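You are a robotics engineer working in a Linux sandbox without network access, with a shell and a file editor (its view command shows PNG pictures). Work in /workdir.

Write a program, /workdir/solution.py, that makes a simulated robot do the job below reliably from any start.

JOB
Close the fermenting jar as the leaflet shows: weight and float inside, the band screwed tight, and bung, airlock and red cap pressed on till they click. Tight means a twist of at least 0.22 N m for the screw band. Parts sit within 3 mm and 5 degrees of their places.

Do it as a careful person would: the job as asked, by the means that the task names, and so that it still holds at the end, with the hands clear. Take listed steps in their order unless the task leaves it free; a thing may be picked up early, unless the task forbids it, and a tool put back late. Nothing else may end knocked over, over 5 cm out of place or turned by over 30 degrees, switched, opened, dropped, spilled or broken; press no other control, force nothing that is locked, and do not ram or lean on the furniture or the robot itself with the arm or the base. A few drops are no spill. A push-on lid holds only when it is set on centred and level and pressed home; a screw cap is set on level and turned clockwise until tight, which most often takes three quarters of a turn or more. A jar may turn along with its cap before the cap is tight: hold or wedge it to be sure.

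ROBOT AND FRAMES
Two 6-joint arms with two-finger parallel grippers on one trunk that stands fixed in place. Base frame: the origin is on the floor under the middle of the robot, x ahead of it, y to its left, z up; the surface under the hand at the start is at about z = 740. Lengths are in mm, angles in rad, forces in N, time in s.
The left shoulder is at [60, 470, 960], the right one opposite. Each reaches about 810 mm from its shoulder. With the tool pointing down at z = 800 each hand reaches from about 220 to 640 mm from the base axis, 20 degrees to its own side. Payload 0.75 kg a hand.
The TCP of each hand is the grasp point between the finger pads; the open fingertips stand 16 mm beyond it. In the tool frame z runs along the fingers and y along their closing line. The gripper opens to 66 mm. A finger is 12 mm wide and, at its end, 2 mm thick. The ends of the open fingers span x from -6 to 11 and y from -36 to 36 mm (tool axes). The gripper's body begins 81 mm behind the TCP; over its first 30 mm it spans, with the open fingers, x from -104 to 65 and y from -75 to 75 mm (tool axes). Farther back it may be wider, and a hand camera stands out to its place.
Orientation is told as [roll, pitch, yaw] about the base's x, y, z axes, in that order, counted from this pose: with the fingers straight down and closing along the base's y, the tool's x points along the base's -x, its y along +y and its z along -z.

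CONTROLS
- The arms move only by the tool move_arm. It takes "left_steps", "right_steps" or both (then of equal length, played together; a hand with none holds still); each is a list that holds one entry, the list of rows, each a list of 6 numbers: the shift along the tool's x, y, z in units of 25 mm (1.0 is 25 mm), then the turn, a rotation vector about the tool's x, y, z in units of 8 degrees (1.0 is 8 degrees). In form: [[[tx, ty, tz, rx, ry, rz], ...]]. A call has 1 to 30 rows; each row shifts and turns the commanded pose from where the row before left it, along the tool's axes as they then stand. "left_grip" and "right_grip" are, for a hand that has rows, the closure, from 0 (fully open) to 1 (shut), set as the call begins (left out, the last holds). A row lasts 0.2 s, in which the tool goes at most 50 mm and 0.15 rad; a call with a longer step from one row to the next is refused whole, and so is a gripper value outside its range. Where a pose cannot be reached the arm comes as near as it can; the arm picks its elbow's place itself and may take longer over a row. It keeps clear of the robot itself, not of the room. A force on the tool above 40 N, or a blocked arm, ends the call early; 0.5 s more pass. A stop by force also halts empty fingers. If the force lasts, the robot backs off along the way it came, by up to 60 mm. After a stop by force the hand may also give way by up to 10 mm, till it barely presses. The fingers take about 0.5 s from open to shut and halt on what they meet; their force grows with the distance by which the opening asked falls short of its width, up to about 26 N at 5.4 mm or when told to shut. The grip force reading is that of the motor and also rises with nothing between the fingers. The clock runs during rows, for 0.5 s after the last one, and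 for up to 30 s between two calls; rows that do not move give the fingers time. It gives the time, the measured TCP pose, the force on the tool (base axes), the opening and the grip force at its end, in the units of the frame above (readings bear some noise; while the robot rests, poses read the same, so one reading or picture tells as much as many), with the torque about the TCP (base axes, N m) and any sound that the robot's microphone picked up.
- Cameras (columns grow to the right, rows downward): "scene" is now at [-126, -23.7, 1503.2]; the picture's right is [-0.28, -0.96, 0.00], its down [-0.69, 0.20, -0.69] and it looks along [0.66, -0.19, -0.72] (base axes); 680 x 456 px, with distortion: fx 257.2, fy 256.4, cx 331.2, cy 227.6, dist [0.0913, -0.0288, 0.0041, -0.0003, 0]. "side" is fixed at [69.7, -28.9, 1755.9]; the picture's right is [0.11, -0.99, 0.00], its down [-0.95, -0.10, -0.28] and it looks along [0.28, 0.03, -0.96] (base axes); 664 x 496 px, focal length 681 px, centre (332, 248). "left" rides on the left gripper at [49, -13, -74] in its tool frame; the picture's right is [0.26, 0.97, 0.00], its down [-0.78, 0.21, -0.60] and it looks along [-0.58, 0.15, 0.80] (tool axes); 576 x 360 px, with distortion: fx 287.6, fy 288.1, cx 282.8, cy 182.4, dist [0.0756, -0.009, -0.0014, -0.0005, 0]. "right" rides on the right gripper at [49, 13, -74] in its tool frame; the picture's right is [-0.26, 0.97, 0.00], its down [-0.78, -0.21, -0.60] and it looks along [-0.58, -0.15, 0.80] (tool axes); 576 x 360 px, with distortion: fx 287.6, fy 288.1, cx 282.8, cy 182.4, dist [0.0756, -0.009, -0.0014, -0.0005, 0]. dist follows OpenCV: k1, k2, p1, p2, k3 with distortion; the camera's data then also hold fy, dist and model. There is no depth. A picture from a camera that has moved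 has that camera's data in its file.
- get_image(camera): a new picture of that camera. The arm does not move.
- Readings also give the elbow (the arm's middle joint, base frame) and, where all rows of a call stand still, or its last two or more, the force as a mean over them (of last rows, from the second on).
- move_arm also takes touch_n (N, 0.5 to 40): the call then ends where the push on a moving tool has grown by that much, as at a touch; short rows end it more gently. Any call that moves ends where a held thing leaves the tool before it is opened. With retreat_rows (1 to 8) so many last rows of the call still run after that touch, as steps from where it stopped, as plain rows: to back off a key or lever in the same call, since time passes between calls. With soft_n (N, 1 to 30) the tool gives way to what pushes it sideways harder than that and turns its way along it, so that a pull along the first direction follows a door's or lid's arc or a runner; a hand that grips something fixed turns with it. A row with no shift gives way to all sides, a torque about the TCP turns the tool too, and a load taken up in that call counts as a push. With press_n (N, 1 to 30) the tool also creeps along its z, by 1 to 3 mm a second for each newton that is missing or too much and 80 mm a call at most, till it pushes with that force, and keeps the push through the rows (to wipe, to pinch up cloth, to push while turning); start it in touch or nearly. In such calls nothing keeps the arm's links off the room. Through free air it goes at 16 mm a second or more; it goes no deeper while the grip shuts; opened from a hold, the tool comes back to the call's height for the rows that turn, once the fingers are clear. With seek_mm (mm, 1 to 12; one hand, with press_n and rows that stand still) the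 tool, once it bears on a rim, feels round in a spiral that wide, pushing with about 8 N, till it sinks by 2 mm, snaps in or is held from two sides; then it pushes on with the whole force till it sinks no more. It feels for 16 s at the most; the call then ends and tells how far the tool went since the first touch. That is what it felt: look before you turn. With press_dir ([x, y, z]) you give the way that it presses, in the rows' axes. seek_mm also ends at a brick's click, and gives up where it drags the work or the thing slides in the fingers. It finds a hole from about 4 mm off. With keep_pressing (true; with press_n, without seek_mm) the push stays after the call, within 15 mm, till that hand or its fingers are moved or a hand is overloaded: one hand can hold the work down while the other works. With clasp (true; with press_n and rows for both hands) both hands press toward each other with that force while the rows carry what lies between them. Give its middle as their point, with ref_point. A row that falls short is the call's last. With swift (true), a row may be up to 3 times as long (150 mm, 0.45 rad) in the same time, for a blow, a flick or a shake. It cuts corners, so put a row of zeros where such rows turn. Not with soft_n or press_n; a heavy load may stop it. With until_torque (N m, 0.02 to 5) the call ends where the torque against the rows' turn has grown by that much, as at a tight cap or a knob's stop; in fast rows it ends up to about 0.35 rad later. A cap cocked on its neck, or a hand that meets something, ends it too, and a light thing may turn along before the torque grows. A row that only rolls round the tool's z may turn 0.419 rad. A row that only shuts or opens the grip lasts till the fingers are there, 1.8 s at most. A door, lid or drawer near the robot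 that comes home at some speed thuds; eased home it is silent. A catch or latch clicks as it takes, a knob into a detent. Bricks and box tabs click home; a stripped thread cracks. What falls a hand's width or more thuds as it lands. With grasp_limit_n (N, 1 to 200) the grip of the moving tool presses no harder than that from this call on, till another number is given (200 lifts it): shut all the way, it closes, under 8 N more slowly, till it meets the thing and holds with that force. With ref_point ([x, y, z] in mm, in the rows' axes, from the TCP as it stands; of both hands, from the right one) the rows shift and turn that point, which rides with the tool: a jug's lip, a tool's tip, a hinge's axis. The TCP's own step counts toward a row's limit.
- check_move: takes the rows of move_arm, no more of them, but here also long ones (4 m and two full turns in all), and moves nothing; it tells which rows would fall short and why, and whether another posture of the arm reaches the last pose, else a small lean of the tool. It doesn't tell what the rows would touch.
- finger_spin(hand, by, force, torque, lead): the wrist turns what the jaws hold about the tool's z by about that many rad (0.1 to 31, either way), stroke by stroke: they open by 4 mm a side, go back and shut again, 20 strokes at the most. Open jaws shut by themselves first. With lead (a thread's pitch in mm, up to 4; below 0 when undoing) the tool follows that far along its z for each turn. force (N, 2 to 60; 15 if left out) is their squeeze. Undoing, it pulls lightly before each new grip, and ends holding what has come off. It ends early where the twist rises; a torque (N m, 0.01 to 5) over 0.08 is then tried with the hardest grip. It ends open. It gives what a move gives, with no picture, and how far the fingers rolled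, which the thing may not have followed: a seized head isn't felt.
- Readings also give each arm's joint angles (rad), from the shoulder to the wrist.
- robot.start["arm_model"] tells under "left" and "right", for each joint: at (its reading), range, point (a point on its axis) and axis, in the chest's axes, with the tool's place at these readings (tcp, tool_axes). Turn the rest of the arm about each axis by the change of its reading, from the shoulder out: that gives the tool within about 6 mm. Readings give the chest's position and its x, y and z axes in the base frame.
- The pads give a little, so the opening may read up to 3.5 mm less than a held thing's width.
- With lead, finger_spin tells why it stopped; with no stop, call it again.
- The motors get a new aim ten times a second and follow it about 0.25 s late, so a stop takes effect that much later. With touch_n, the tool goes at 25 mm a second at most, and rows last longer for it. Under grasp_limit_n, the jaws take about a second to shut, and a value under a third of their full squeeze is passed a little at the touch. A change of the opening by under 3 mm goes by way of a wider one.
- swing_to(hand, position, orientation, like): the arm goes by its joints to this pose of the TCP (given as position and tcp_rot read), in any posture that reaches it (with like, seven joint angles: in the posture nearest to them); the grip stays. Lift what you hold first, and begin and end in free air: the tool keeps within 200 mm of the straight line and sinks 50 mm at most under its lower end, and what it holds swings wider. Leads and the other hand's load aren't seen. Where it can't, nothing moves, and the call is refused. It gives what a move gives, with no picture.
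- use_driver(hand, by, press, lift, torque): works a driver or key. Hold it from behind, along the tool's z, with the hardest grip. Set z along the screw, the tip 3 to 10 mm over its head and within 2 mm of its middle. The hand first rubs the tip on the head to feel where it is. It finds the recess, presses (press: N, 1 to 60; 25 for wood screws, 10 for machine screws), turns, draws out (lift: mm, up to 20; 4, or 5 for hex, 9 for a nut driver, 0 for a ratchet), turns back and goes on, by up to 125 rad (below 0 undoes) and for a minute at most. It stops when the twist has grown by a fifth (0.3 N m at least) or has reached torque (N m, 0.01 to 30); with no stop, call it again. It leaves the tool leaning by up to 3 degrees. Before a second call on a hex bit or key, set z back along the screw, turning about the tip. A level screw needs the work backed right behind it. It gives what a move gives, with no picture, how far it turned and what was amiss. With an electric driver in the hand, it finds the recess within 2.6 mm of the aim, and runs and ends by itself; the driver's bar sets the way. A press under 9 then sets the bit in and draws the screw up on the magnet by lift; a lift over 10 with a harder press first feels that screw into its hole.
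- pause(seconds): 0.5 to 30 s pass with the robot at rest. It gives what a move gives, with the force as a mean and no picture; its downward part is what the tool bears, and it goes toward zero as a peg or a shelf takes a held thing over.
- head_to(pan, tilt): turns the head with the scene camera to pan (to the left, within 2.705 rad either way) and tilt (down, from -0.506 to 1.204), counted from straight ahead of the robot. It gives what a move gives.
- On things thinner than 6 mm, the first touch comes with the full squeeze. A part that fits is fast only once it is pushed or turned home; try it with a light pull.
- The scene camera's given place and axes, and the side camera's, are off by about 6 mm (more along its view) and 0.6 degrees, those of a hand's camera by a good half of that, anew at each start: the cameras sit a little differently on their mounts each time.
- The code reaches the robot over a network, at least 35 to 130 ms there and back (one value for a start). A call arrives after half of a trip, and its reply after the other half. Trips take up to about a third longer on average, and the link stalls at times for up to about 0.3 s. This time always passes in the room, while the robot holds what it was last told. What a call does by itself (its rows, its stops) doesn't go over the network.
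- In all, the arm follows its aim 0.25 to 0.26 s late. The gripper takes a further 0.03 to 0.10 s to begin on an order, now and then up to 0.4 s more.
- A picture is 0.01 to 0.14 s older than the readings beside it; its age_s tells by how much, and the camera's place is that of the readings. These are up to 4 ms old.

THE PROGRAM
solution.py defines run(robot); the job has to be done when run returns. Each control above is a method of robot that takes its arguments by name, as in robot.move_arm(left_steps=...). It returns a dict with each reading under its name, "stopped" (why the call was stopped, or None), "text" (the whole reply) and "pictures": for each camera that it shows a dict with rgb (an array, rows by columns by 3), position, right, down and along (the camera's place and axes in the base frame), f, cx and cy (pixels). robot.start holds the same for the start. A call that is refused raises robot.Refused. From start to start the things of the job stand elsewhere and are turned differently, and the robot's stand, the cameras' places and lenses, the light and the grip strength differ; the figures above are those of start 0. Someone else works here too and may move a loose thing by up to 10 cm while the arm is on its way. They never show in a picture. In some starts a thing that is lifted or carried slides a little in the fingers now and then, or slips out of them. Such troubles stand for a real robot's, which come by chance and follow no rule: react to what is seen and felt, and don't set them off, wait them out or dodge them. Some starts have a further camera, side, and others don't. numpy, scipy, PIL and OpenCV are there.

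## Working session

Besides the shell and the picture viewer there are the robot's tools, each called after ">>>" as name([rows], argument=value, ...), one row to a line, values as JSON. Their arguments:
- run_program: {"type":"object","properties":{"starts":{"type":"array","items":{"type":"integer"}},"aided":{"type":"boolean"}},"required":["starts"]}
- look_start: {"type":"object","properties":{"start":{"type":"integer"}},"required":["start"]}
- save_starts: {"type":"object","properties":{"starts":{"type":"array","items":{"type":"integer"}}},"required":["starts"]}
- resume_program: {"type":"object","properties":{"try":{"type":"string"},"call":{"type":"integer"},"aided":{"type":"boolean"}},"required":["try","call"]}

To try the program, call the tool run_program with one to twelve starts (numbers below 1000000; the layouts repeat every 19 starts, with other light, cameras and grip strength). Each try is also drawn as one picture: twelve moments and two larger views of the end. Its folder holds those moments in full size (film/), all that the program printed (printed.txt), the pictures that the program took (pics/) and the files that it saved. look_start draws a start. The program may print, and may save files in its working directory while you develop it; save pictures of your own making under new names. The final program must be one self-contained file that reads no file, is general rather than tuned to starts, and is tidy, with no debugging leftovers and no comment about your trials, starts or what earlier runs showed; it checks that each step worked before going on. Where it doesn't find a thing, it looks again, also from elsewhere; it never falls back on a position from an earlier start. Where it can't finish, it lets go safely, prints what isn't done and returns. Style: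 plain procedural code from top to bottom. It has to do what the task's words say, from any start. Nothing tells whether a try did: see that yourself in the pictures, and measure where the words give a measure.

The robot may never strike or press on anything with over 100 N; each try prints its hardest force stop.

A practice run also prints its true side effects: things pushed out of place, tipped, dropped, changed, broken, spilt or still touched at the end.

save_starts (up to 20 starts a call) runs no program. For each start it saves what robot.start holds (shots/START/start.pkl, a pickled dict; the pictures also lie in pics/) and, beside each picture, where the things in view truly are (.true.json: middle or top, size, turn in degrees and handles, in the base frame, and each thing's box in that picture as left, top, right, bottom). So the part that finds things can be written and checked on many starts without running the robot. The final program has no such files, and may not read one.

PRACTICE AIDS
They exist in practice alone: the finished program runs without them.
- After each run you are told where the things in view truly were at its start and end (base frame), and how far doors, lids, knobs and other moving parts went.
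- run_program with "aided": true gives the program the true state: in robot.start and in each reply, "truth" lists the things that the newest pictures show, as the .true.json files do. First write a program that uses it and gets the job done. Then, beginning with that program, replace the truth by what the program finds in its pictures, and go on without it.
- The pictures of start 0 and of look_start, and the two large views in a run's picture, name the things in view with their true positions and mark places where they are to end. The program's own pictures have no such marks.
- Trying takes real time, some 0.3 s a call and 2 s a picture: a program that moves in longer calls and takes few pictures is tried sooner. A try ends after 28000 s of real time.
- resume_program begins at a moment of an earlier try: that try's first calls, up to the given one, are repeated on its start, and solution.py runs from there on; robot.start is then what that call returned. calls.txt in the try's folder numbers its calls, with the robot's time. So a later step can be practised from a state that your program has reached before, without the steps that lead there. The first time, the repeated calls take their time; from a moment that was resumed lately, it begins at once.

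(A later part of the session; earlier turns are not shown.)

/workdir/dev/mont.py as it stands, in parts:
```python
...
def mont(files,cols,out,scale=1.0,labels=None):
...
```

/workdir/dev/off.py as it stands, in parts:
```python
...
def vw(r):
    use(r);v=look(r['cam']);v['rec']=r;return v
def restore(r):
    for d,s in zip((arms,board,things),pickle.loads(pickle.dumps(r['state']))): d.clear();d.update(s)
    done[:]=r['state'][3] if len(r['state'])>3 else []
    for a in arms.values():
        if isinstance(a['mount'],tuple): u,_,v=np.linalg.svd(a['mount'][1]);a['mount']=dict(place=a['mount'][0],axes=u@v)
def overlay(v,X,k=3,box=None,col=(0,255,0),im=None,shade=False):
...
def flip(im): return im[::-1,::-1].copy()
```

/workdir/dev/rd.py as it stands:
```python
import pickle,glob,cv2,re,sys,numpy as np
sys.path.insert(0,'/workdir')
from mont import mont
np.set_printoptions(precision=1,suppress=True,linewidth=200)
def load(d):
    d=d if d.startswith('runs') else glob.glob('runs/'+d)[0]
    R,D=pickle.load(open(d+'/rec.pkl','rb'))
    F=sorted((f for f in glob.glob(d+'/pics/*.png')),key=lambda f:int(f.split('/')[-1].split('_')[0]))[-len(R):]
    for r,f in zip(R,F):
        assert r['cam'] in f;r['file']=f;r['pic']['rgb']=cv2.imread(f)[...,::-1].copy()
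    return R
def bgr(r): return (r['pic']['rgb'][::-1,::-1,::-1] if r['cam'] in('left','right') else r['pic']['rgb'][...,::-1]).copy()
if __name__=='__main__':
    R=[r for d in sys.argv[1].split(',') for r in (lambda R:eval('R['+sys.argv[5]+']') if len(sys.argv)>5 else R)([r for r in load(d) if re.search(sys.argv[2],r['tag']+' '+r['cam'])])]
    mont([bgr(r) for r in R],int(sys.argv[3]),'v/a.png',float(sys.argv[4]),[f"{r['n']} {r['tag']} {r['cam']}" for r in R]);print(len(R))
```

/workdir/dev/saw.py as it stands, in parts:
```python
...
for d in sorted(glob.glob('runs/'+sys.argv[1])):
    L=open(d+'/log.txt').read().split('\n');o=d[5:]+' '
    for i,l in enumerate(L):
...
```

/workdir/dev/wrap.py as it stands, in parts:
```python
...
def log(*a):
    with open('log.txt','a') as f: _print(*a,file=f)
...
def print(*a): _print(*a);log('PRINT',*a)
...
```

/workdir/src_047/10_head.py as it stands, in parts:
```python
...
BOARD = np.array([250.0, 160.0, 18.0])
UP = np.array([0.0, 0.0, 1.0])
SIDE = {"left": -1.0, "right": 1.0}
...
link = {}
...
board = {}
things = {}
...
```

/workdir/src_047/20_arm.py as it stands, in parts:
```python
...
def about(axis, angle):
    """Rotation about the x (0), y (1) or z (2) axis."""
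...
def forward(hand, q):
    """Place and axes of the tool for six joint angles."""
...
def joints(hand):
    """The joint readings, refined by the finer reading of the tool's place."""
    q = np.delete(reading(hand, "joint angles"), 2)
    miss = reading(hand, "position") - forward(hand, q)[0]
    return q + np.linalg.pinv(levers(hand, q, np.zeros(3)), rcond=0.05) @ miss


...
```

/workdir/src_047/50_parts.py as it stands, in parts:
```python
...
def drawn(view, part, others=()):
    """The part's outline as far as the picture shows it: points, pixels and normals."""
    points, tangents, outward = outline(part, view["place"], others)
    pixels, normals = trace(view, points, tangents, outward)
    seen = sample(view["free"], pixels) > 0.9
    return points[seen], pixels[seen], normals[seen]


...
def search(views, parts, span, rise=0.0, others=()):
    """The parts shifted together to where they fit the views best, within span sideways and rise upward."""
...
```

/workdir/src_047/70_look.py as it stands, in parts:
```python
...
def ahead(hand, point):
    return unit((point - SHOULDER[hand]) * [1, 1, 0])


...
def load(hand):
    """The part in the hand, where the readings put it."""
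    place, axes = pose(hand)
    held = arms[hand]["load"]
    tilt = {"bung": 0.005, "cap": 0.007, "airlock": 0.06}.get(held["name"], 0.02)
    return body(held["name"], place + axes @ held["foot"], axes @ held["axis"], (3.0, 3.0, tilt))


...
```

View /workdir/v/a.png

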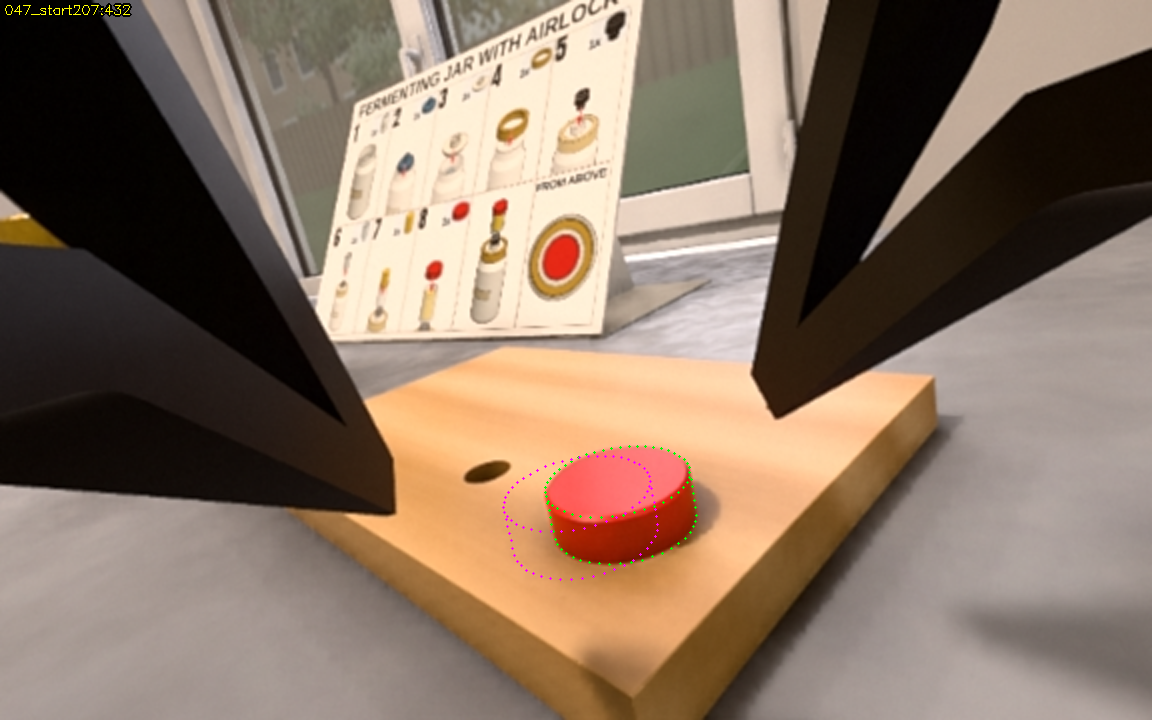

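```bash
cd /workdir && cat > dev/cp.py <<'E'
exec(open('dev/off.py').read())
A=[]
for d in sorted(glob.glob('runs/'+sys.argv[1])):
    R,D=pickle.load(open(d+'/rec.pkl','rb'));M={}
    for r in R:
        h=r['cam']
        if h not in SIDE: continue
        link['reply']=r['last'];pl,ax=forward(h,joints(h));p=r['pic']
        u,_,v=np.linalg.svd(np.array([p['right'],p['down'],p['along']]).T)
        M.setdefault(h,[]).append((r,(np.array(p['position'])-pl)@ax,ax.T@u@v))
    for h,L in M.items():
        p0=np.median([x[1] for x in L],0);R0=Rotation.from_matrix([x[2] for x in L]).mean().as_matrix()
        for r,p,a in L:
            rv=Rotation.from_matrix(a@R0.T).as_rotvec();e=p-p0+np.cross(rv,[-60,0,130]);A.append(np.linalg.norm(e))
            if A[-1]>1.2: print(d[5:],r['n'],r['tag'],h,p-p0,rv*1000,'e',e,'q4',r['last'][h+'_joint angles'][5],r['pic']['age_s'])
print(np.percentile(A,[50,90,99]),len(A))
E
python3 dev/cp.py '04[67]*'
```

```text
046_start192 14 do_step calibration left [ 0.5  1.  -0.4] [-0.5  0.7  0.4] e [ 0.6  1.  -0.3] q4 1.168 0.045
046_start192 190 touch_band left left [ 1.6 -0.1 -0.6] [-0.8  2.5  0.5] e [ 1.9 -0.1 -0.4] q4 1.518 0.024
046_start192 231 touch_band left left [ 1.4 -0.2 -0.3] [-0.1 -0.1 -0.1] e [ 1.4 -0.2 -0.3] q4 1.525 0.044
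046_start192 19 do_step calibration right [-0.3 -1.3  0. ] [0.2 0.3 0.3] e [-0.3 -1.3  0.1] q4 0.749 0.034
046_start192 21 do_step calibration right [ 0.7 -1.5  0.8] [ 1.1  0.3 -0.9] e [ 0.8 -1.6  0.9] q4 1.454 0.046
046_start192 29 do_step calibration right [0.9 0.9 1. ] [-0.3  0.7  1.4] e [1.  0.8 1.1] q4 1.438 0.039
046_start192 265 inspect right bung right [-0.8 -1.5  0.2] [ 0.2 -0.1 -1.1] e [-0.8 -1.5  0.2] q4 -0.253 0.053
046_start194 155 touch_band left left [ 1.1 -0.2 -0.2] [ 2.1  2.6 -0.3] e [ 1.5 -0.4 -0. ] q4 1.354 0.094
046_start194 195 touch_band left left [ 1.  -0.4 -0.5] [1.7 4.  0. ] e [ 1.5 -0.6 -0.3] q4 1.342 0.07
046_start194 19 do_step calibration right [-0.4 -1.7  0.4] [ 0.  -1.5  0.5] e [-0.6 -1.7  0.3] q4 1.016 0.086
046_start194 21 do_step calibration right [ 0.6 -1.4  0.5] [ 0.9 -0.7  1. ] e [ 0.5 -1.6  0.4] q4 1.401 0.08
046_start194 23 do_step calibration right [ 0.8 -0.8  0.5] [ 1.5  0.3 -0.9] e [ 0.9 -0.9  0.5] q4 1.164 0.087
046_start199 6 do_step calibration left [-0.9  0.3 -0.5] [-0.3 -1.   1. ] e [-1.1  0.3 -0.6] q4 1.119 0.048
046_start199 14 do_step calibration left [-0.3 -1.1 -0. ] [ 0.9 -0.3  0.5] e [-0.3 -1.3 -0. ] q4 1.241 0.038
046_start199 137 touch_band left left [-1.3 -0.9  0.4] [ 0.3  0.6 -0.8] e [-1.3 -0.9  0.4] q4 1.534 0.017
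046_start199 174 touch_band left left [-1.7 -0.6  0.3] [-0.1 -0.2 -0.6] e [-1.7 -0.6  0.3] q4 1.562 0.019
046_start199 238 touch_band left left [-1.9 -0.7  0.3] [ 0.6 -0.4  0.8] e [-1.9 -0.8  0.3] q4 1.559 0.046
046_start199 268 touch_band left left [-1.6 -0.7  0.4] [ 0.1 -0.  -0.9] e [-1.7 -0.7  0.4] q4 1.564 0.043
046_start199 293 touch_band left left [-1.5  0.2  0.3] [-0.3  0.2 -0.9] e [-1.5  0.3  0.3] q4 1.573 0.046
046_start199 19 do_step calibration right [-0.1  2.5  0.3] [-0.4  0.2  0. ] e [-0.1  2.5  0.3] q4 0.747 0.025
046_start199 21 do_step calibration right [-0.1  1.5 -0.7] [-0.3  0.5 -0.4] e [-0.   1.6 -0.7] q4 1.452 0.024
046_start199 27 do_step calibration right [ 1.6 -0.6 -0.1] [-0.5  0.4  0.1] e [ 1.6 -0.5 -0.1] q4 1.002 0.03
046_start199 29 do_step calibration right [ 1.  -0.2 -0.8] [-0.7  0.2  1.9] e [ 1.  -0.2 -0.8] q4 1.424 0.031
046_start199 103 inspect right band right [-0.8  0.5  0.5] [-0.4 -2.7 -0.6] e [-1.1  0.6  0.4] q4 0.197 0.019
046_start199 457 inspect right cap right [-0.3  1.1  0.2] [-0.3 -1.  -0.4] e [-0.4  1.2  0.2] q4 0.007 0.05
046_start200 172 touch_band left left [-0.   1.5 -0.2] [-1.1  0.1 -0.2] e [-0.   1.6 -0.2] q4 1.278 0.079
046_start200 211 touch_band left left [ 0.2  1.5 -0.1] [-0.9 -0.6 -0.1] e [ 0.1  1.6 -0.1] q4 1.279 0.082
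046_start200 19 do_step calibration right [ 2.  -0.2 -0. ] [-0.5  0.4 -0.9] e [ 2.1 -0.1  0. ] q4 0.752 0.099
046_start200 21 do_step calibration right [ 1.4 -0.  -0.4] [-0.7  0.4 -0.8] e [ 1.5  0.1 -0.4] q4 1.478 0.088
046_start200 27 do_step calibration right [-0.9 -1.6 -0.1] [-0.1  1.3  0.2] e [-0.7 -1.6  0. ] q4 0.979 0.084
046_start201 16 do_step calibration left [-0.6  0.8 -0.6] [-1.1 -1.2  1.2] e [-0.7  0.9 -0.7] q4 1.279 0.048
046_start201 211 touch_band left left [ 1.7  0.6 -0.4] [-1.  -0.8 -1.5] e [ 1.6  0.8 -0.4] q4 1.295 0.036
046_start201 246 touch_band left left [ 1.5  1.2 -0.6] [0.5 0.7 2. ] e [ 1.6  1.  -0.5] q4 1.297 0.033
046_start201 19 do_step calibration right [ 1.3 -2.  -0.2] [0.8 0.2 0.6] e [ 1.4 -2.1 -0.2] q4 0.775 0.022
046_start201 21 do_step calibration right [ 1.9 -1.6  0.4] [ 0.5  0.  -0.4] e [ 1.9 -1.6  0.4] q4 1.422 0.047
046_start201 23 do_step calibration right [ 1.2 -0.7 -0.2] [ 0.  -0.3  1. ] e [ 1.1 -0.7 -0.2] q4 0.892 0.052
046_start202 238 touch_band left left [-1.4  0.6  0.5] [ 1.3  3.4 -0.5] e [-1.   0.5  0.7] q4 1.487 0.021
046_start202 19 do_step calibration right [ 1.4  1.3 -0.4] [-0.6 -0.7  1.6] e [ 1.3  1.3 -0.4] q4 0.756 0.046
046_start202 21 do_step calibration right [ 0.8  0.9 -0.7] [-0.2 -4.   0.2] e [ 0.3  0.9 -0.9] q4 1.443 0.032
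046_start202 27 do_step calibration right [ 0.5 -1.5 -0.4] [-0.   1.7  0.1] e [ 0.7 -1.5 -0.3] q4 1.009 0.046
046_start202 29 do_step calibration right [ 0.2 -0.4 -1.3] [0.9 0.8 2. ] e [ 0.3 -0.7 -1.2] q4 1.408 0.041
046_start202 287 inspect right bung right [3.1 0.3 0. ] [-2.5  0.2 -0.4] e [3.1 0.7 0.1] q4 0.358 0.024
046_start203 215 touch_band left left [-0.7  1.2  0. ] [0.2 1.8 0.6] e [-0.5  1.1  0.2] q4 1.236 0.021
046_start203 19 do_step calibration right [ 2.   0.7 -0.2] [-1.2 -1.   0.6] e [ 1.9  0.8 -0.3] q4 0.749 0.049
046_start203 21 do_step calibration right [ 1.4  0.3 -0.9] [-0.5 -0.5  1.3] e [ 1.3  0.3 -0.9] q4 1.484 0.037
046_start203 27 do_step calibration right [-0.2 -2.1 -0.7] [-0.8  1.2 -0.6] e [ 0.  -2.  -0.6] q4 0.984 0.047
046_start203 29 do_step calibration right [-0.3 -1.  -0.7] [ 0.5 -1.3  1.4] e [-0.4 -1.2 -0.8] q4 1.473 0.024
046_start204 167 touch_band left left [-0.8  1.   0.2] [-1.7  1.2  1. ] e [-0.6  1.1  0.3] q4 1.349 0.025
046_start204 203 touch_band left left [-0.8  0.9  0.5] [-1.5  1.7  1. ] e [-0.5  1.   0.6] q4 1.358 0.042
046_start204 19 do_step calibration right [1.8 0.9 0.2] [-0.4 -0.8 -0.9] e [1.7 1.1 0.1] q4 0.778 0.027
046_start204 21 do_step calibration right [ 1.1  0.6 -0.4] [ 0.3 -0.7 -0. ] e [ 1.   0.5 -0.5] q4 1.421 0.049
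046_start205 14 do_step calibration left [-1.3 -0.9  0.1] [-1.  -0.1 -0. ] e [-1.3 -0.8  0.1] q4 1.089 0.026
046_start205 178 touch_band left left [-1.6  0.9  0.3] [-1.   1.2 -0.6] e [-1.4  1.1  0.4] q4 1.347 0.028
046_start205 217 touch_band left left [-1.8  1.4  0.5] [-0.7  0.7  1.7] e [-1.7  1.4  0.6] q4 1.361 0.021
046_start205 19 do_step calibration right [1.7 1.7 0.2] [ 1.  -0.7 -0.3] e [1.6 1.6 0.1] q4 0.754 0.028
046_start205 21 do_step calibration right [ 1.2  0.9 -1.3] [-0.3  0.3  1.3] e [ 1.3  0.9 -1.3] q4 1.431 0.046
046_start205 27 do_step calibration right [ 0.8 -2.6 -0.3] [-0.2 -0.5 -1.4] e [ 0.8 -2.5 -0.4] q4 1.021 0.032
046_start205 29 do_step calibration right [ 0.2 -0.8 -1.3] [-0.1  0.3 -0.5] e [ 0.3 -0.8 -1.3] q4 1.405 0.026
046_start205 173 is_seated right band right [ 0.2 -0.6 -0.2] [4.4 3.  3. ] e [ 0.6 -1.3 -0.1] q4 0.75 0.025
046_start206 165 touch_band left left [ 1.2  0.2 -0.5] [0.9 1.3 0.1] e [ 1.3  0.1 -0.4] q4 1.379 0.046
046_start206 200 touch_band left left [ 1.2  0.1 -0.2] [2.2 2.9 0.2] e [ 1.6 -0.2 -0.1] q4 1.403 0.044
046_start206 56 inspect right weight right [-0.1  0.6 -0. ] [-5.  -1.1 -2.1] e [-0.2  1.3 -0.1] q4 0.333 0.033
046_start207 158 touch_band left left [-0.7 -2.   0.2] [-1.   0.6 -1.6] e [-0.6 -1.7  0.2] q4 1.237 0.028
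046_start207 192 touch_band left left [-0.9 -1.6 -0.1] [-1.   0.8 -0.8] e [-0.8 -1.4 -0.1] q4 1.239 0.031
046_start207 276 inspect left bung left [ 0.  -1.4  0.1] [-1.4  0.2  1.5] e [ 0.1 -1.3  0.1] q4 -0.119 0.041
046_start207 319 inspect left airlock left [-0.9 -1.1  0. ] [0.9 2.4 1. ] e [-0.6 -1.3  0.2] q4 1.623 0.042
046_start207 344 inspect left airlock left [-1.2 -1.7 -0.8] [0.  3.1 0.2] e [-0.7 -1.7 -0.6] q4 1.637 0.019
046_start207 363 inspect left airlock left [-1.2 -1.3  0.3] [-0.3  1.4  0.1] e [-1.  -1.2  0.4] q4 1.637 0.016
046_start207 382 inspect left airlock left [-1.  -1.6  0.7] [0.  1.7 0.2] e [-0.8 -1.6  0.8] q4 1.634 0.016
046_start207 19 do_step calibration right [-1.8  1.7  0.1] [-0.2 -0.6 -0.8] e [-1.9  1.7  0.1] q4 0.744 0.038
046_start207 21 do_step calibration right [-1.1  0.6 -0.1] [ 1.3 -0.5 -0.3] e [-1.1  0.5 -0.2] q4 1.466 0.041
046_start207 27 do_step calibration right [2.  0.4 0.6] [-0.5 -0.4  0.1] e [1.9 0.5 0.6] q4 0.997 0.041
046_start207 29 do_step calibration right [ 1.2  0.2 -0.2] [ 1.2 -0.2  0.2] e [ 1.2  0.  -0.2] q4 1.442 0.028
046_start207 222 is_seated left band right [-0.5 -0.6  0.4] [ 2.8 -4.3  0.1] e [-1.1 -1.   0.2] q4 0.658 0.039
046_start208 177 touch_band left left [-0.1 -2.   0.1] [-2.   2.1  0.5] e [ 0.1 -1.7  0.2] q4 1.525 0.046
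046_start208 213 touch_band left left [ 0.1 -1.5  0.2] [-0.9  2.6  1.4] e [ 0.5 -1.5  0.4] q4 1.534 0.038
046_start208 251 touch_band left left [-0.9 -0.8 -0. ] [1.3 1.2 1.5] e [-0.7 -1.1  0. ] q4 1.548 0.049
046_start208 275 touch_band left left [-0.1 -1.6 -0.1] [-1.8  2.3  0.4] e [ 0.2 -1.4  0. ] q4 1.548 0.041
046_start208 305 touch_band left left [-0.1 -1.7 -0. ] [-1.3  1.9  0.8] e [ 0.2 -1.6  0.1] q4 1.545 0.037
046_start208 333 touch_band left left [-0.9 -0.9  0.2] [0.3 1.6 0.9] e [-0.7 -1.   0.3] q4 1.555 0.031
046_start208 19 do_step calibration right [-1.3  1.2  0. ] [ 1.8 -1.6 -1.3] e [-1.5  1.  -0.1] q4 0.74 0.028
046_start208 21 do_step calibration right [-0.9  0.3 -0.2] [-1.4 -3.   1.7] e [-1.3  0.4 -0.4] q4 1.475 0.034
046_start208 27 do_step calibration right [1.7 0.6 0.1] [-0.5 -0.9  1.3] e [1.6 0.6 0.1] q4 0.998 0.036
046_start208 29 do_step calibration right [1.2 0.3 0.1] [-0.2  0.6  0.8] e [1.3 0.3 0.2] q4 1.45 0.032
046_start208 521 inspect right cap right [-1.2  0.   0.5] [-0.2 -3.1 -0.4] e [-1.6  0.1  0.3] q4 -0.363 0.037
047_start192 6 do_step calibration left [ 0.2 -1.1  0. ] [ 4.3 -0.4 -1.3] e [ 0.2 -1.6  0. ] q4 1.002 0.049
047_start192 175 touch_band left left [ 1.6 -0.1 -0.4] [-0.5  0.6  1. ] e [ 1.7 -0.1 -0.4] q4 1.504 0.047
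047_start192 213 touch_band left left [ 1.6 -0.3 -0.4] [-0.9  1.   0.1] e [ 1.8 -0.2 -0.4] q4 1.536 0.023
047_start192 19 do_step calibration right [-0.3 -1.4 -0.2] [-0.2  0.5  0.1] e [-0.3 -1.4 -0.2] q4 0.749 0.036
047_start192 21 do_step calibration right [ 0.5 -1.5  0.7] [ 1.4 -0.1 -0.8] e [ 0.5 -1.7  0.7] q4 1.456 0.041
047_start192 29 do_step calibration right [0.7 0.8 1.1] [ 0.3  0.7 -0.3] e [0.8 0.8 1.1] q4 1.435 0.028
047_start192 249 inspect right bung right [-0.6 -1.6  0.1] [ 0.1 -0.9 -0.4] e [-0.7 -1.5  0.1] q4 -0.244 0.044
047_start192 403 inspect right cap right [-1.  -0.5 -0.1] [-0.2 -0.8  0.4] e [-1.1 -0.5 -0.1] q4 -0.572 0.026
047_start194 140 touch_band left left [ 1.5 -0.1 -0.5] [2.6 3.8 0.4] e [ 2.  -0.5 -0.2] q4 1.37 0.089
047_start194 181 touch_band left left [ 1.4 -0.3 -0.5] [ 1.7  3.1 -0.1] e [ 1.8 -0.5 -0.3] q4 1.379 0.08
047_start194 19 do_step calibration right [-0.2 -1.6 -0.1] [-0.2 -1.9  0. ] e [-0.5 -1.6 -0.2] q4 1.014 0.086
047_start194 21 do_step calibration right [ 0.9 -1.1  0.4] [ 0.4 -0.6 -0.6] e [ 0.8 -1.1  0.4] q4 1.403 0.093
047_start194 25 do_step calibration right [ 0.8 -0.4  0.7] [ 1.4 -0.2  0.2] e [ 0.8 -0.6  0.7] q4 1.154 0.086
047_start199 14 do_step calibration left [-0.1 -1.1  0.1] [ 1.2 -0.2 -0.3] e [-0.2 -1.2  0.1] q4 1.243 0.018
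047_start199 144 touch_band left left [-1.4 -0.6  0.3] [-0.3  0.1 -0.7] e [-1.3 -0.5  0.3] q4 1.525 0.048
047_start199 182 touch_band left left [-1.3 -0.9  0.2] [-1.2  0.2 -0.2] e [-1.3 -0.7  0.2] q4 1.548 0.038
047_start199 19 do_step calibration right [-0.1  2.6  0.2] [-0.1 -0.1 -0.5] e [-0.1  2.6  0.2] q4 0.747 0.049
047_start199 21 do_step calibration right [-0.3  1.6 -0.6] [-0.  -0.4 -1.3] e [-0.3  1.6 -0.6] q4 1.454 0.051
047_start199 27 do_step calibration right [ 1.5 -0.8 -0. ] [-0.2  0.  -0.4] e [ 1.5 -0.7 -0. ] q4 1.002 0.034
047_start207 14 do_step calibration left [ 0.8 -1.3  0.1] [-0.4 -0.5  0.2] e [ 0.7 -1.2  0. ] q4 1.141 0.02
047_start207 180 touch_band left left [-0.8 -1.8  0.3] [-0.8  1.2  0.1] e [-0.7 -1.7  0.3] q4 1.234 0.027
047_start207 215 touch_band left left [-0.9 -1.8  0.2] [-0.4  1.6  0.3] e [-0.7 -1.8  0.3] q4 1.241 0.018
047_start207 19 do_step calibration right [-1.8  2.2  0.4] [ 0.5 -0.6  0.7] e [-1.9  2.1  0.4] q4 0.745 0.038
047_start207 21 do_step calibration right [-1.1  0.6 -0.3] [ 0.3 -1.2 -0.2] e [-1.2  0.5 -0.4] q4 1.466 0.038
047_start207 27 do_step calibration right [2.1 0.3 0.4] [-1.6 -0.5  0.9] e [2.  0.5 0.3] q4 0.998 0.017
047_start207 29 do_step calibration right [1.4 0.3 0.1] [-0.1  0.4  0.4] e [1.4 0.3 0.1] q4 1.447 0.042
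047_start208 154 touch_band left left [-0.  -1.6 -0.2] [-1.4  2.3  1. ] e [ 0.3 -1.5 -0.1] q4 1.52 0.023
047_start208 193 touch_band left left [-0.2 -1.6 -0.2] [-2.   2.1  0.7] e [ 0.1 -1.4 -0.1] q4 1.541 0.037
047_start208 19 do_step calibration right [-1.4  1.4 -0. ] [ 1.1 -1.3  0.4] e [-1.6  1.2 -0.1] q4 0.737 0.045
047_start208 27 do_step calibration right [ 1.9  0.6 -0. ] [-1.  -0.3 -0.9] e [ 1.8  0.7 -0.1] q4 0.998 0.046
047_start208 29 do_step calibration right [1.5 0.3 0.2] [-1.2 -0.1  0.1] e [1.5 0.4 0.2] q4 1.452 0.042
047_start209 166 touch_band left left [-1.3 -1.6  0.1] [ 0.4  1.6 -0.1] e [-1.  -1.6  0.2] q4 1.285 0.103
047_start209 204 touch_band left left [-1.1 -1.6 -0.3] [-0.2  1.2  0.1] e [-0.9 -1.5 -0.2] q4 1.295 0.114
047_start209 19 do_step calibration right [-1.2  2.2 -0.1] [ 0.3 -1.2 -0.1] e [-1.3  2.1 -0.2] q4 0.75 0.123
047_start209 27 do_step calibration right [1.8 0.5 0.1] [-0.1 -0.3  0.4] e [1.7 0.5 0.1] q4 1.005 0.092
047_start214 6 do_step calibration left [-1.3 -0.  -0.2] [-0.5  0.7 -0.2] e [-1.2  0.1 -0.1] q4 1.08 0.107
047_start214 14 do_step calibration left [ 0.6 -1.3  0. ] [-0.9 -1.3 -0.3] e [ 0.4 -1.2 -0.1] q4 1.236 0.107
047_start214 19 do_step calibration right [-1.4  2.   0.1] [ 2.3  0.1 -1.5] e [-1.4  1.8  0.1] q4 0.752 0.11
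047_start214 21 do_step calibration right [-1.1  0.8 -0.4] [0.  0.6 0.4] e [-1.   0.8 -0.4] q4 1.447 0.108
047_start214 27 do_step calibration right [2.  0.2 0.2] [-0.  -0.3 -0.8] e [1.9 0.2 0.2] q4 1.009 0.124
047_start214 95 survey  right [-1.5  0.6  0.5] [ 0.1 -0.3  0.7] e [-1.5  0.5  0.5] q4 1.086 0.12
047_start214 155 survey  right [-1.3  0.6  0.3] [ 0.4 -1.3 -0.2] e [-1.5  0.5  0.2] q4 1.086 0.115
047_start214 215 survey  right [-1.3  0.4  0.1] [ 1.2 -0.5 -1.3] e [-1.4  0.3  0.1] q4 1.093 0.115
047_start216 180 touch_band left left [ 1.2  1.  -0. ] [ 0.6 -1.3  0.3] e [ 1.1  0.9 -0.1] q4 1.176 0.022
047_start216 217 touch_band left left [ 1.1  1.1 -0.2] [ 0.6 -1.2  0.6] e [ 0.9  1.  -0.3] q4 1.168 0.029
047_start216 19 do_step calibration right [ 1.1 -1.6 -0. ] [-0.3  0.5  0.1] e [ 1.1 -1.6  0. ] q4 0.761 0.045
047_start216 21 do_step calibration right [ 1.6 -0.9  0.4] [-1.  -0.1 -0.9] e [ 1.6 -0.7  0.4] q4 1.616 0.023
047_start217 141 touch_band left left [-1.1 -0.5  0.3] [2.8 1.9 0.2] e [-0.8 -0.9  0.4] q4 1.435 0.03
047_start217 176 touch_band left left [-1.3 -0.7  0.3] [ 2.4  1.9 -0.3] e [-1.  -1.   0.4] q4 1.436 0.027
047_start217 249 press_top bung left [-0.8  0.1  0.3] [-0.  -4.3 -0.1] e [-1.4  0.1  0. ] q4 0.688 0.023
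047_start217 19 do_step calibration right [-0.4  1.9  0. ] [-0.6  0.1  0.5] e [-0.4  1.9  0. ] q4 0.745 0.021
047_start217 21 do_step calibration right [-0.1  0.9 -0.7] [-0.9 -0.6 -0.1] e [-0.2  1.  -0.8] q4 1.496 0.035
047_start217 27 do_step calibration right [ 1.5 -0.2 -0.1] [ 0.4  1.1 -0.7] e [ 1.6 -0.3 -0.1] q4 0.984 0.035
047_start217 29 do_step calibration right [ 1.1 -0.4 -0.8] [0.9 1.1 0.8] e [ 1.2 -0.6 -0.7] q4 1.485 0.029
047_start217 210 inspect right bung right [-0.8  0.2  0.6] [-0.2 -4.3 -1.4] e [-1.4  0.4  0.4] q4 0.03 0.048
047_start219 14 do_step calibration left [ 0.7 -1.   0. ] [1.1 2.1 0.4] e [ 0.9 -1.2  0.1] q4 1.054 0.021
047_start219 200 touch_band left left [-0.7 -1.7 -0.2] [ 2.7 -0.2 -0.5] e [-0.7 -2.  -0.2] q4 1.18 0.02
047_start219 234 touch_band left left [-0.3 -1.5 -0. ] [ 2.4  1.  -0.9] e [-0.1 -1.8  0. ] q4 1.183 0.021
047_start219 19 do_step calibration right [-1.9  1.2 -0. ] [-0.6  0.6 -0.7] e [-1.8  1.3  0. ] q4 0.744 0.044
047_start219 27 do_step calibration right [1.4 1.  0.4] [ 0.1 -0.4  0.3] e [1.4 1.  0.4] q4 0.988 0.051
047_start219 29 do_step calibration right [ 1.6  0.4 -0.1] [0.9 0.2 1. ] e [ 1.6  0.2 -0.1] q4 1.461 0.038
047_start221 19 do_step calibration right [ 1.1 -1.2  0.1] [-0.9  1.2  0.5] e [ 1.3 -1.1  0.1] q4 0.761 0.048
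047_start221 21 do_step calibration right [ 1.5 -0.7  0.4] [-0.4  0.7 -0.8] e [ 1.6 -0.6  0.5] q4 1.438 0.031
047_start221 234 inspect right bung right [-0.6 -0.9 -0.2] [ 1.5 -0.3  0.7] e [-0.6 -1.1 -0.2] q4 0.45 0.049
047_start221 261 inspect right bung right [-1.2 -1.9 -0.1] [1.8 0.8 0.1] e [-1.1 -2.1 -0.1] q4 0.016 0.03
047_start226 148 touch_band left left [ 1.6  0.5 -0.6] [0.6 1.7 2. ] e [ 1.8  0.3 -0.5] q4 1.232 0.087
047_start226 184 touch_band left left [ 1.5  0.3 -0.3] [0.5 1.5 0.8] e [ 1.7  0.2 -0.2] q4 1.246 0.101
047_start226 311 inspect left bung left [ 1.  1. -0.] [ 0.1  2.4 -0.5] e [1.3 1.  0.1] q4 0.192 0.101
047_start226 19 do_step calibration right [ 0.2 -1.7 -0.1] [ 0.1 -0.9 -0.6] e [ 0.1 -1.6 -0.2] q4 0.744 0.093
047_start226 21 do_step calibration right [ 0.9 -1.7  0.5] [ 0.  -0.3  0.4] e [ 0.9 -1.7  0.5] q4 1.482 0.089
[0.3 1.1 2.1] 1788
```

```bash
cd /workdir && cat > dev/saw2.py <<'E'
exec(open('dev/off.py').read())
O=[]
for d in sorted(glob.glob('runs/'+sys.argv[1])):
    R,D=pickle.load(open(d+'/rec.pkl','rb'));L=open(d+'/log.txt').read().split('\n')
    for i,l in enumerate(L):
        m=re.search(r'saw \[(.*?)\] .* TRUE \[(.*?)\]',l)
        if not m: continue
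        w=L[i-1].split();r=[r for r in R if r['n']>int(w[1][1:])][0];h=w[3];p=np.array(m[1].split(),float);old=r['state'][2][w[4]]['foot']
        a=ahead(h,p);t=np.cross(UP,a);q=r['last'][h+'_joint angles']
        O.append((q[5],f"{d[5:].replace('_start',':')} {h[0]} {w[4]:7} q1 {q[1]:.2f} q2 {q[3]:.2f} q3 {q[4]:.3f} q4 {q[5]:.2f} rad {(p-old)@a:.1f} tan {(p-old)@t:.1f} off {r['state'][0][h]['offset']*1000}",(p-old)@t))
O.sort()
for o in O:
    if o[0]<-0.05 or abs(o[2])>2.5: print(o[1])
print(len(O))
E
python3 dev/saw2.py '04[67]*'
```

```text
047:208 r cap     q1 0.25 q2 2.79 q3 0.000 q4 -0.81 rad 0.5 tan 1.1 off [ -7.6   1.4  -0.7  -8.1  12.6 -66.2]
047:221 r cap     q1 0.14 q2 2.80 q3 -0.045 q4 -0.60 rad 1.2 tan 0.5 off [-12.9   3.6  -5.2  42.9  -4.3 -23.9]
046:202 r cap     q1 0.15 q2 2.79 q3 -0.033 q4 -0.59 rad 0.4 tan 2.3 off [ -8.4  -0.8   1.8  40.5  -9.4 -21.1]
047:192 r cap     q1 0.17 q2 2.75 q3 0.031 q4 -0.57 rad 1.2 tan 1.3 off [  4.5   4.5  -7.2  -7.4  -6.  -18.8]
047:217 r cap     q1 0.19 q2 2.69 q3 0.037 q4 -0.54 rad 1.9 tan 0.6 off [  9.    4.5  -5.6 -35.2  -9.6  -8.8]
047:219 r cap     q1 0.19 q2 2.72 q3 0.000 q4 -0.53 rad 0.6 tan 0.2 off [ 14.2   4.5  -7.6  -4.1 -32.3  -6.6]
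046:192 r cap     q1 0.12 q2 2.69 q3 -0.007 q4 -0.37 rad 1.0 tan 0.9 off [  1.6   5.9  -9.3  -5.8  -5.7 -25.1]
046:208 r cap     q1 0.13 q2 2.67 q3 0.012 q4 -0.36 rad -1.3 tan 1.5 off [ -6.9  -3.4   8.1  -9.1   5.1 -64.3]
047:208 r band    q1 0.34 q2 2.33 q3 0.003 q4 -0.34 rad -0.0 tan 0.1 off [ -7.6   1.4  -0.7  -8.1  12.6 -66.2]
046:208 l bung    q1 0.37 q2 2.33 q3 -0.068 q4 -0.34 rad 0.7 tan 1.3 off [-17.6  -7.8   3.7  80.9 -23.9 -14. ]
047:208 l bung    q1 0.38 q2 2.33 q3 -0.098 q4 -0.33 rad 0.7 tan 1.6 off [-19.   -7.7   3.1  81.4 -23.  -14.6]
047:207 r cap     q1 0.15 q2 2.63 q3 -0.010 q4 -0.29 rad 1.5 tan -10.7 off [ 22.4   3.2   1.1 -12.9 -48.7 -15.5]
046:203 r cap     q1 0.22 q2 2.49 q3 0.108 q4 -0.27 rad 1.7 tan 0.7 off [ 36.7   4.1  -4.3 -85.9   4.1 -88.2]
046:192 r bung    q1 0.04 q2 2.75 q3 -0.010 q4 -0.25 rad -1.1 tan 0.5 off [  1.6   5.9  -9.3  -5.8  -5.7 -25.1]
047:192 r bung    q1 0.04 q2 2.76 q3 0.000 q4 -0.24 rad -0.3 tan 1.1 off [  4.5   4.5  -7.2  -7.4  -6.  -18.8]
046:201 r cap     q1 0.03 q2 2.73 q3 -0.014 q4 -0.20 rad 1.1 tan 1.0 off [-16.4   3.2  -6.6  33.2 -13.7 -15.2]
046:205 r cap     q1 0.02 q2 2.73 q3 0.080 q4 -0.19 rad 1.7 tan -4.4 off [ 18.   13.6 -13.  -19.2 -16.8 -96.4]
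047:216 r airlock q1 0.37 q2 2.09 q3 0.014 q4 -0.18 rad 1.4 tan 4.7 off [ 16.1  -0.7  10.5 -21.7 -51.7  21.9]
047:208 r lid     q1 0.47 q2 2.03 q3 0.010 q4 -0.17 rad -0.2 tan -1.1 off [ -7.6   1.4  -0.7  -8.1  12.6 -66.2]
046:201 r float   q1 0.01 q2 2.61 q3 -0.052 q4 -0.17 rad 0.6 tan 0.5 off [-16.4   3.2  -6.6  33.2 -13.7 -15.2]
046:202 r band    q1 0.28 q2 2.33 q3 -0.031 q4 -0.16 rad 0.0 tan 2.7 off [ -8.4  -0.8   1.8  40.5  -9.4 -21.1]
046:202 r band    q1 0.28 q2 2.33 q3 -0.047 q4 -0.15 rad 0.6 tan 1.9 off [ -8.4  -0.8   1.8  40.5  -9.4 -21.1]
046:206 r cap     q1 0.15 q2 2.52 q3 0.096 q4 -0.15 rad 1.7 tan 1.7 off [ 34.5   3.7   2.4 -92.8  18.8 -23.2]
046:208 r float   q1 0.14 q2 2.42 q3 0.009 q4 -0.13 rad -1.5 tan 0.7 off [ -6.9  -3.4   8.1  -9.1   5.1 -64.3]
046:200 r cap     q1 0.11 q2 2.58 q3 -0.038 q4 -0.13 rad 0.9 tan -2.2 off [ 17.7   1.9  -4.6  -5.6 -35.1  -3.3]
046:207 l bung    q1 0.27 q2 2.38 q3 0.026 q4 -0.12 rad -0.8 tan 2.3 off [  1.5  -6.6   5.6 -21.9   8.3  35.3]
047:209 r bung    q1 -0.02 q2 2.75 q3 -0.063 q4 -0.10 rad -0.2 tan 0.9 off [-14.9   1.7  -5.5  42.6  12.4 -34.1]
047:226 r bung    q1 0.71 q2 1.66 q3 0.021 q4 -0.10 rad -1.6 tan -3.2 off [ 20.1   5.   -2.  -11.  -46.1 -15.8]
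047:207 r cap     q1 0.15 q2 2.52 q3 -0.038 q4 -0.09 rad 1.6 tan -4.7 off [ 22.4   3.2   1.1 -12.9 -48.7 -15.5]
046:200 r float   q1 0.20 q2 2.34 q3 -0.061 q4 -0.06 rad 0.9 tan -1.1 off [ 17.7   1.9  -4.6  -5.6 -35.1  -3.3]
047:217 r airlock q1 0.14 q2 2.33 q3 0.059 q4 -0.02 rad 0.7 tan 3.2 off [  9.    4.5  -5.6 -35.2  -9.6  -8.8]
046:204 r cap     q1 0.02 q2 2.66 q3 0.023 q4 -0.01 rad 1.3 tan 5.0 off [ -2.9   9.  -10.9  -2.7 -24.  -83.2]
046:204 r float   q1 0.05 q2 2.49 q3 0.028 q4 0.03 rad 1.4 tan 3.5 off [ -2.9   9.  -10.9  -2.7 -24.  -83.2]
046:203 r airlock q1 0.33 q2 2.02 q3 0.079 q4 0.09 rad 1.3 tan 5.8 off [ 36.7   4.1  -4.3 -85.9   4.1 -88.2]
047:194 r airlock q1 0.38 q2 1.95 q3 -0.093 q4 0.15 rad 2.3 tan -2.8 off [-27.6   1.   -8.   68.6 -23.8 -19. ]
046:194 r airlock q1 0.38 q2 1.95 q3 -0.052 q4 0.16 rad 2.3 tan -3.0 off [-27.   -6.2   0.3  68.9 -28.2 -18.5]
046:206 r airlock q1 -0.30 q2 2.72 q3 0.093 q4 0.20 rad 5.2 tan 3.4 off [ 34.5   3.7   2.4 -92.8  18.8 -23.2]
047:207 r airlock q1 0.10 q2 2.24 q3 0.028 q4 0.25 rad 1.1 tan -2.9 off [ 22.4   3.2   1.1 -12.9 -48.7 -15.5]
046:206 r lid     q1 0.46 q2 1.85 q3 0.098 q4 0.31 rad 0.2 tan 2.8 off [ 34.5   3.7   2.4 -92.8  18.8 -23.2]
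046:200 r airlock q1 0.37 q2 1.89 q3 -0.019 q4 0.32 rad 0.9 tan 3.7 off [ 17.7   1.9  -4.6  -5.6 -35.1  -3.3]
046:206 r bung    q1 0.56 q2 1.72 q3 0.099 q4 0.35 rad -0.5 tan 4.1 off [ 34.5   3.7   2.4 -92.8  18.8 -23.2]
047:209 l airlock q1 0.28 q2 2.00 q3 0.051 q4 0.37 rad 0.4 tan -5.2 off [ 15.8  -3.    5.5 -33.5 -12.3 -28.3]
046:200 l jar     q1 -0.03 q2 2.20 q3 -0.016 q4 0.45 rad 1.0 tan -3.2 off [-18.1  -1.8  -5.4  18.6  40.8  46.4]
047:214 l jar     q1 -0.22 q2 2.39 q3 0.012 q4 0.49 rad 5.0 tan -3.0 off [  3.8   4.1  -5.2  -9.1 -15.6 -33.2]
047:208 l jar     q1 0.18 q2 1.93 q3 -0.080 q4 0.56 rad 4.3 tan -3.8 off [-19.   -7.7   3.1  81.4 -23.  -14.6]
046:208 l jar     q1 0.18 q2 1.92 q3 -0.084 q4 0.57 rad 3.8 tan -4.1 off [-17.6  -7.8   3.7  80.9 -23.9 -14. ]
193
```

```bash
cd /workdir && cat src/40_calib.py | sed -n 1,50p; cat > dev/ob.py <<'E'
exec(open('dev/off.py').read())
I=[];N=[]
for d,tag in [a.split(':') for a in sys.argv[1].split(',')]:
  for r in [r for r in load_run(d) if re.search(tag,r['tag'])]:
    restore(r);v=vw(r);name=r['tag'].split()[2];old=things[name]
    x,y,a=board['pose'];C=np.array([[1,1],[1,-1],[-1,-1],[-1,1],[1,1]])*BOARD[:2]/2
    P=np.vstack([np.linspace(C[i],C[i+1],80) for i in range(4)]);P=np.c_[P,0*P[:,0]]@about(2,a).T+[x,y,758]
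    P=P[(P-v['place'])@v['axes'][:,2]>30]
    im=overlay(v,P,2);im=overlay(v,drawn(v,old)[0],2,col=(255,0,255),im=im);I.append(flip(im));N.append(f"{d} {r['n']}");print(r['n'],r['last'][r['cam']+'_joint angles'],r['last'][r['cam']+'_wrist_force'],r['last'][r['cam']+'_wrist_torque'])
mont(I,2,'v/a.png',.75,N)
E
python3 dev/ob.py '047_start207:inspect right cap,047_start226:inspect right cap,046_start205:inspect right cap'
```

```text
# ---------------------------------------------------------------- calibration on the board

def find_board():
    """Find the wooden board roughly with the head's camera, turning the head if need be."""
    span = np.arange(-45, 46) * GRID_STEP
    cells = np.dstack(np.meshgrid(span, span, indexing="ij"))
    for pan in (0.0, -0.4, 0.4):
        call("head_to", pan=pan, tilt=0.9)
        view = as_view(call("get_image", camera="scene")["pictures"]["scene"])
        wood = from_above([view], [np.minimum(tint(view, "wood"), 0.9)], TABLE_Z + BOARD[2])
        guesses = []
        for yaw in np.arange(0, np.pi, 0.04):
            beyond = (np.abs(cells @ about(2, yaw)[:2, :2]) - BOARD[:2] / 2).max(axis=-1)
            score = cv2.filter2D(wood, -1, contrast_kernel(beyond, 24))
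            guesses.append((score.max(), *GRID.reshape(-1, 2)[score.argmax()], yaw))
        if max(guesses)[0] > 0.2:
            board["pose"] = np.array(max(guesses)[1:])
            return
    raise RuntimeError("the parts board was not found")


def contrast_kernel(beyond, rim):
    """Weights that compare the inside of a shape with a rim around it."""
    inside, around = beyond < 0, (beyond > 0) & (beyond < rim)
    return (inside / inside.sum() - around / around.sum()).astype(np.float32)


def beyond_board(points):
    """Distance outside the board's edge, below 0 on the board."""
    local = (np.asarray(points)[..., :2] - board["pose"][:2]) @ about(2, board["pose"][2])[:2, :2]
    over = np.abs(local) - BOARD[:2] / 2
    return np.linalg.norm(np.maximum(over, 0), axis=-1) + np.minimum(over.max(axis=-1), 0)


def ground(points):
    return TABLE_Z + BOARD[2] * (beyond_board(points) < 0)


def on_board(view, board_pose):
    """The view with its camera's pose counted from the board."""
    axes = about(2, board_pose[2])
    return dict(view, place=(view["place"] - at_height(board_pose, TABLE_Z)) @ axes, axes=axes.T @ view["axes"])


def board_outline(view):
    """Where the wood meets the background: lower edges on the near sides, upper ones on the far."""
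    lines = []
    for k in range(4):
        outward, along = about(2, k * np.pi / 2).T[:2]
        middle = outward * BOARD / 2
432 [0.757, 0.148, 0.0, 2.634, -0.01, -0.293, 0.033] [-1.8, -3.0, 0.8] [-0.1, 0.13, 0.06]
451 [0.764, 0.147, 0.0, 2.524, -0.038, -0.087, 0.059] [-1.6, -1.3, 0.4] [-0.23, 0.21, 0.06]
455 [0.759, 0.122, 0.0, 2.484, 0.026, 0.079, 0.003] [0.7, -1.0, -1.1] [0.1, -0.09, -0.06]
379 [0.791, 0.021, 0.0, 2.726, 0.08, -0.194, 0.045] [2.4, 0.7, 0.0] [-0.15, 0.15, 0.01]
```

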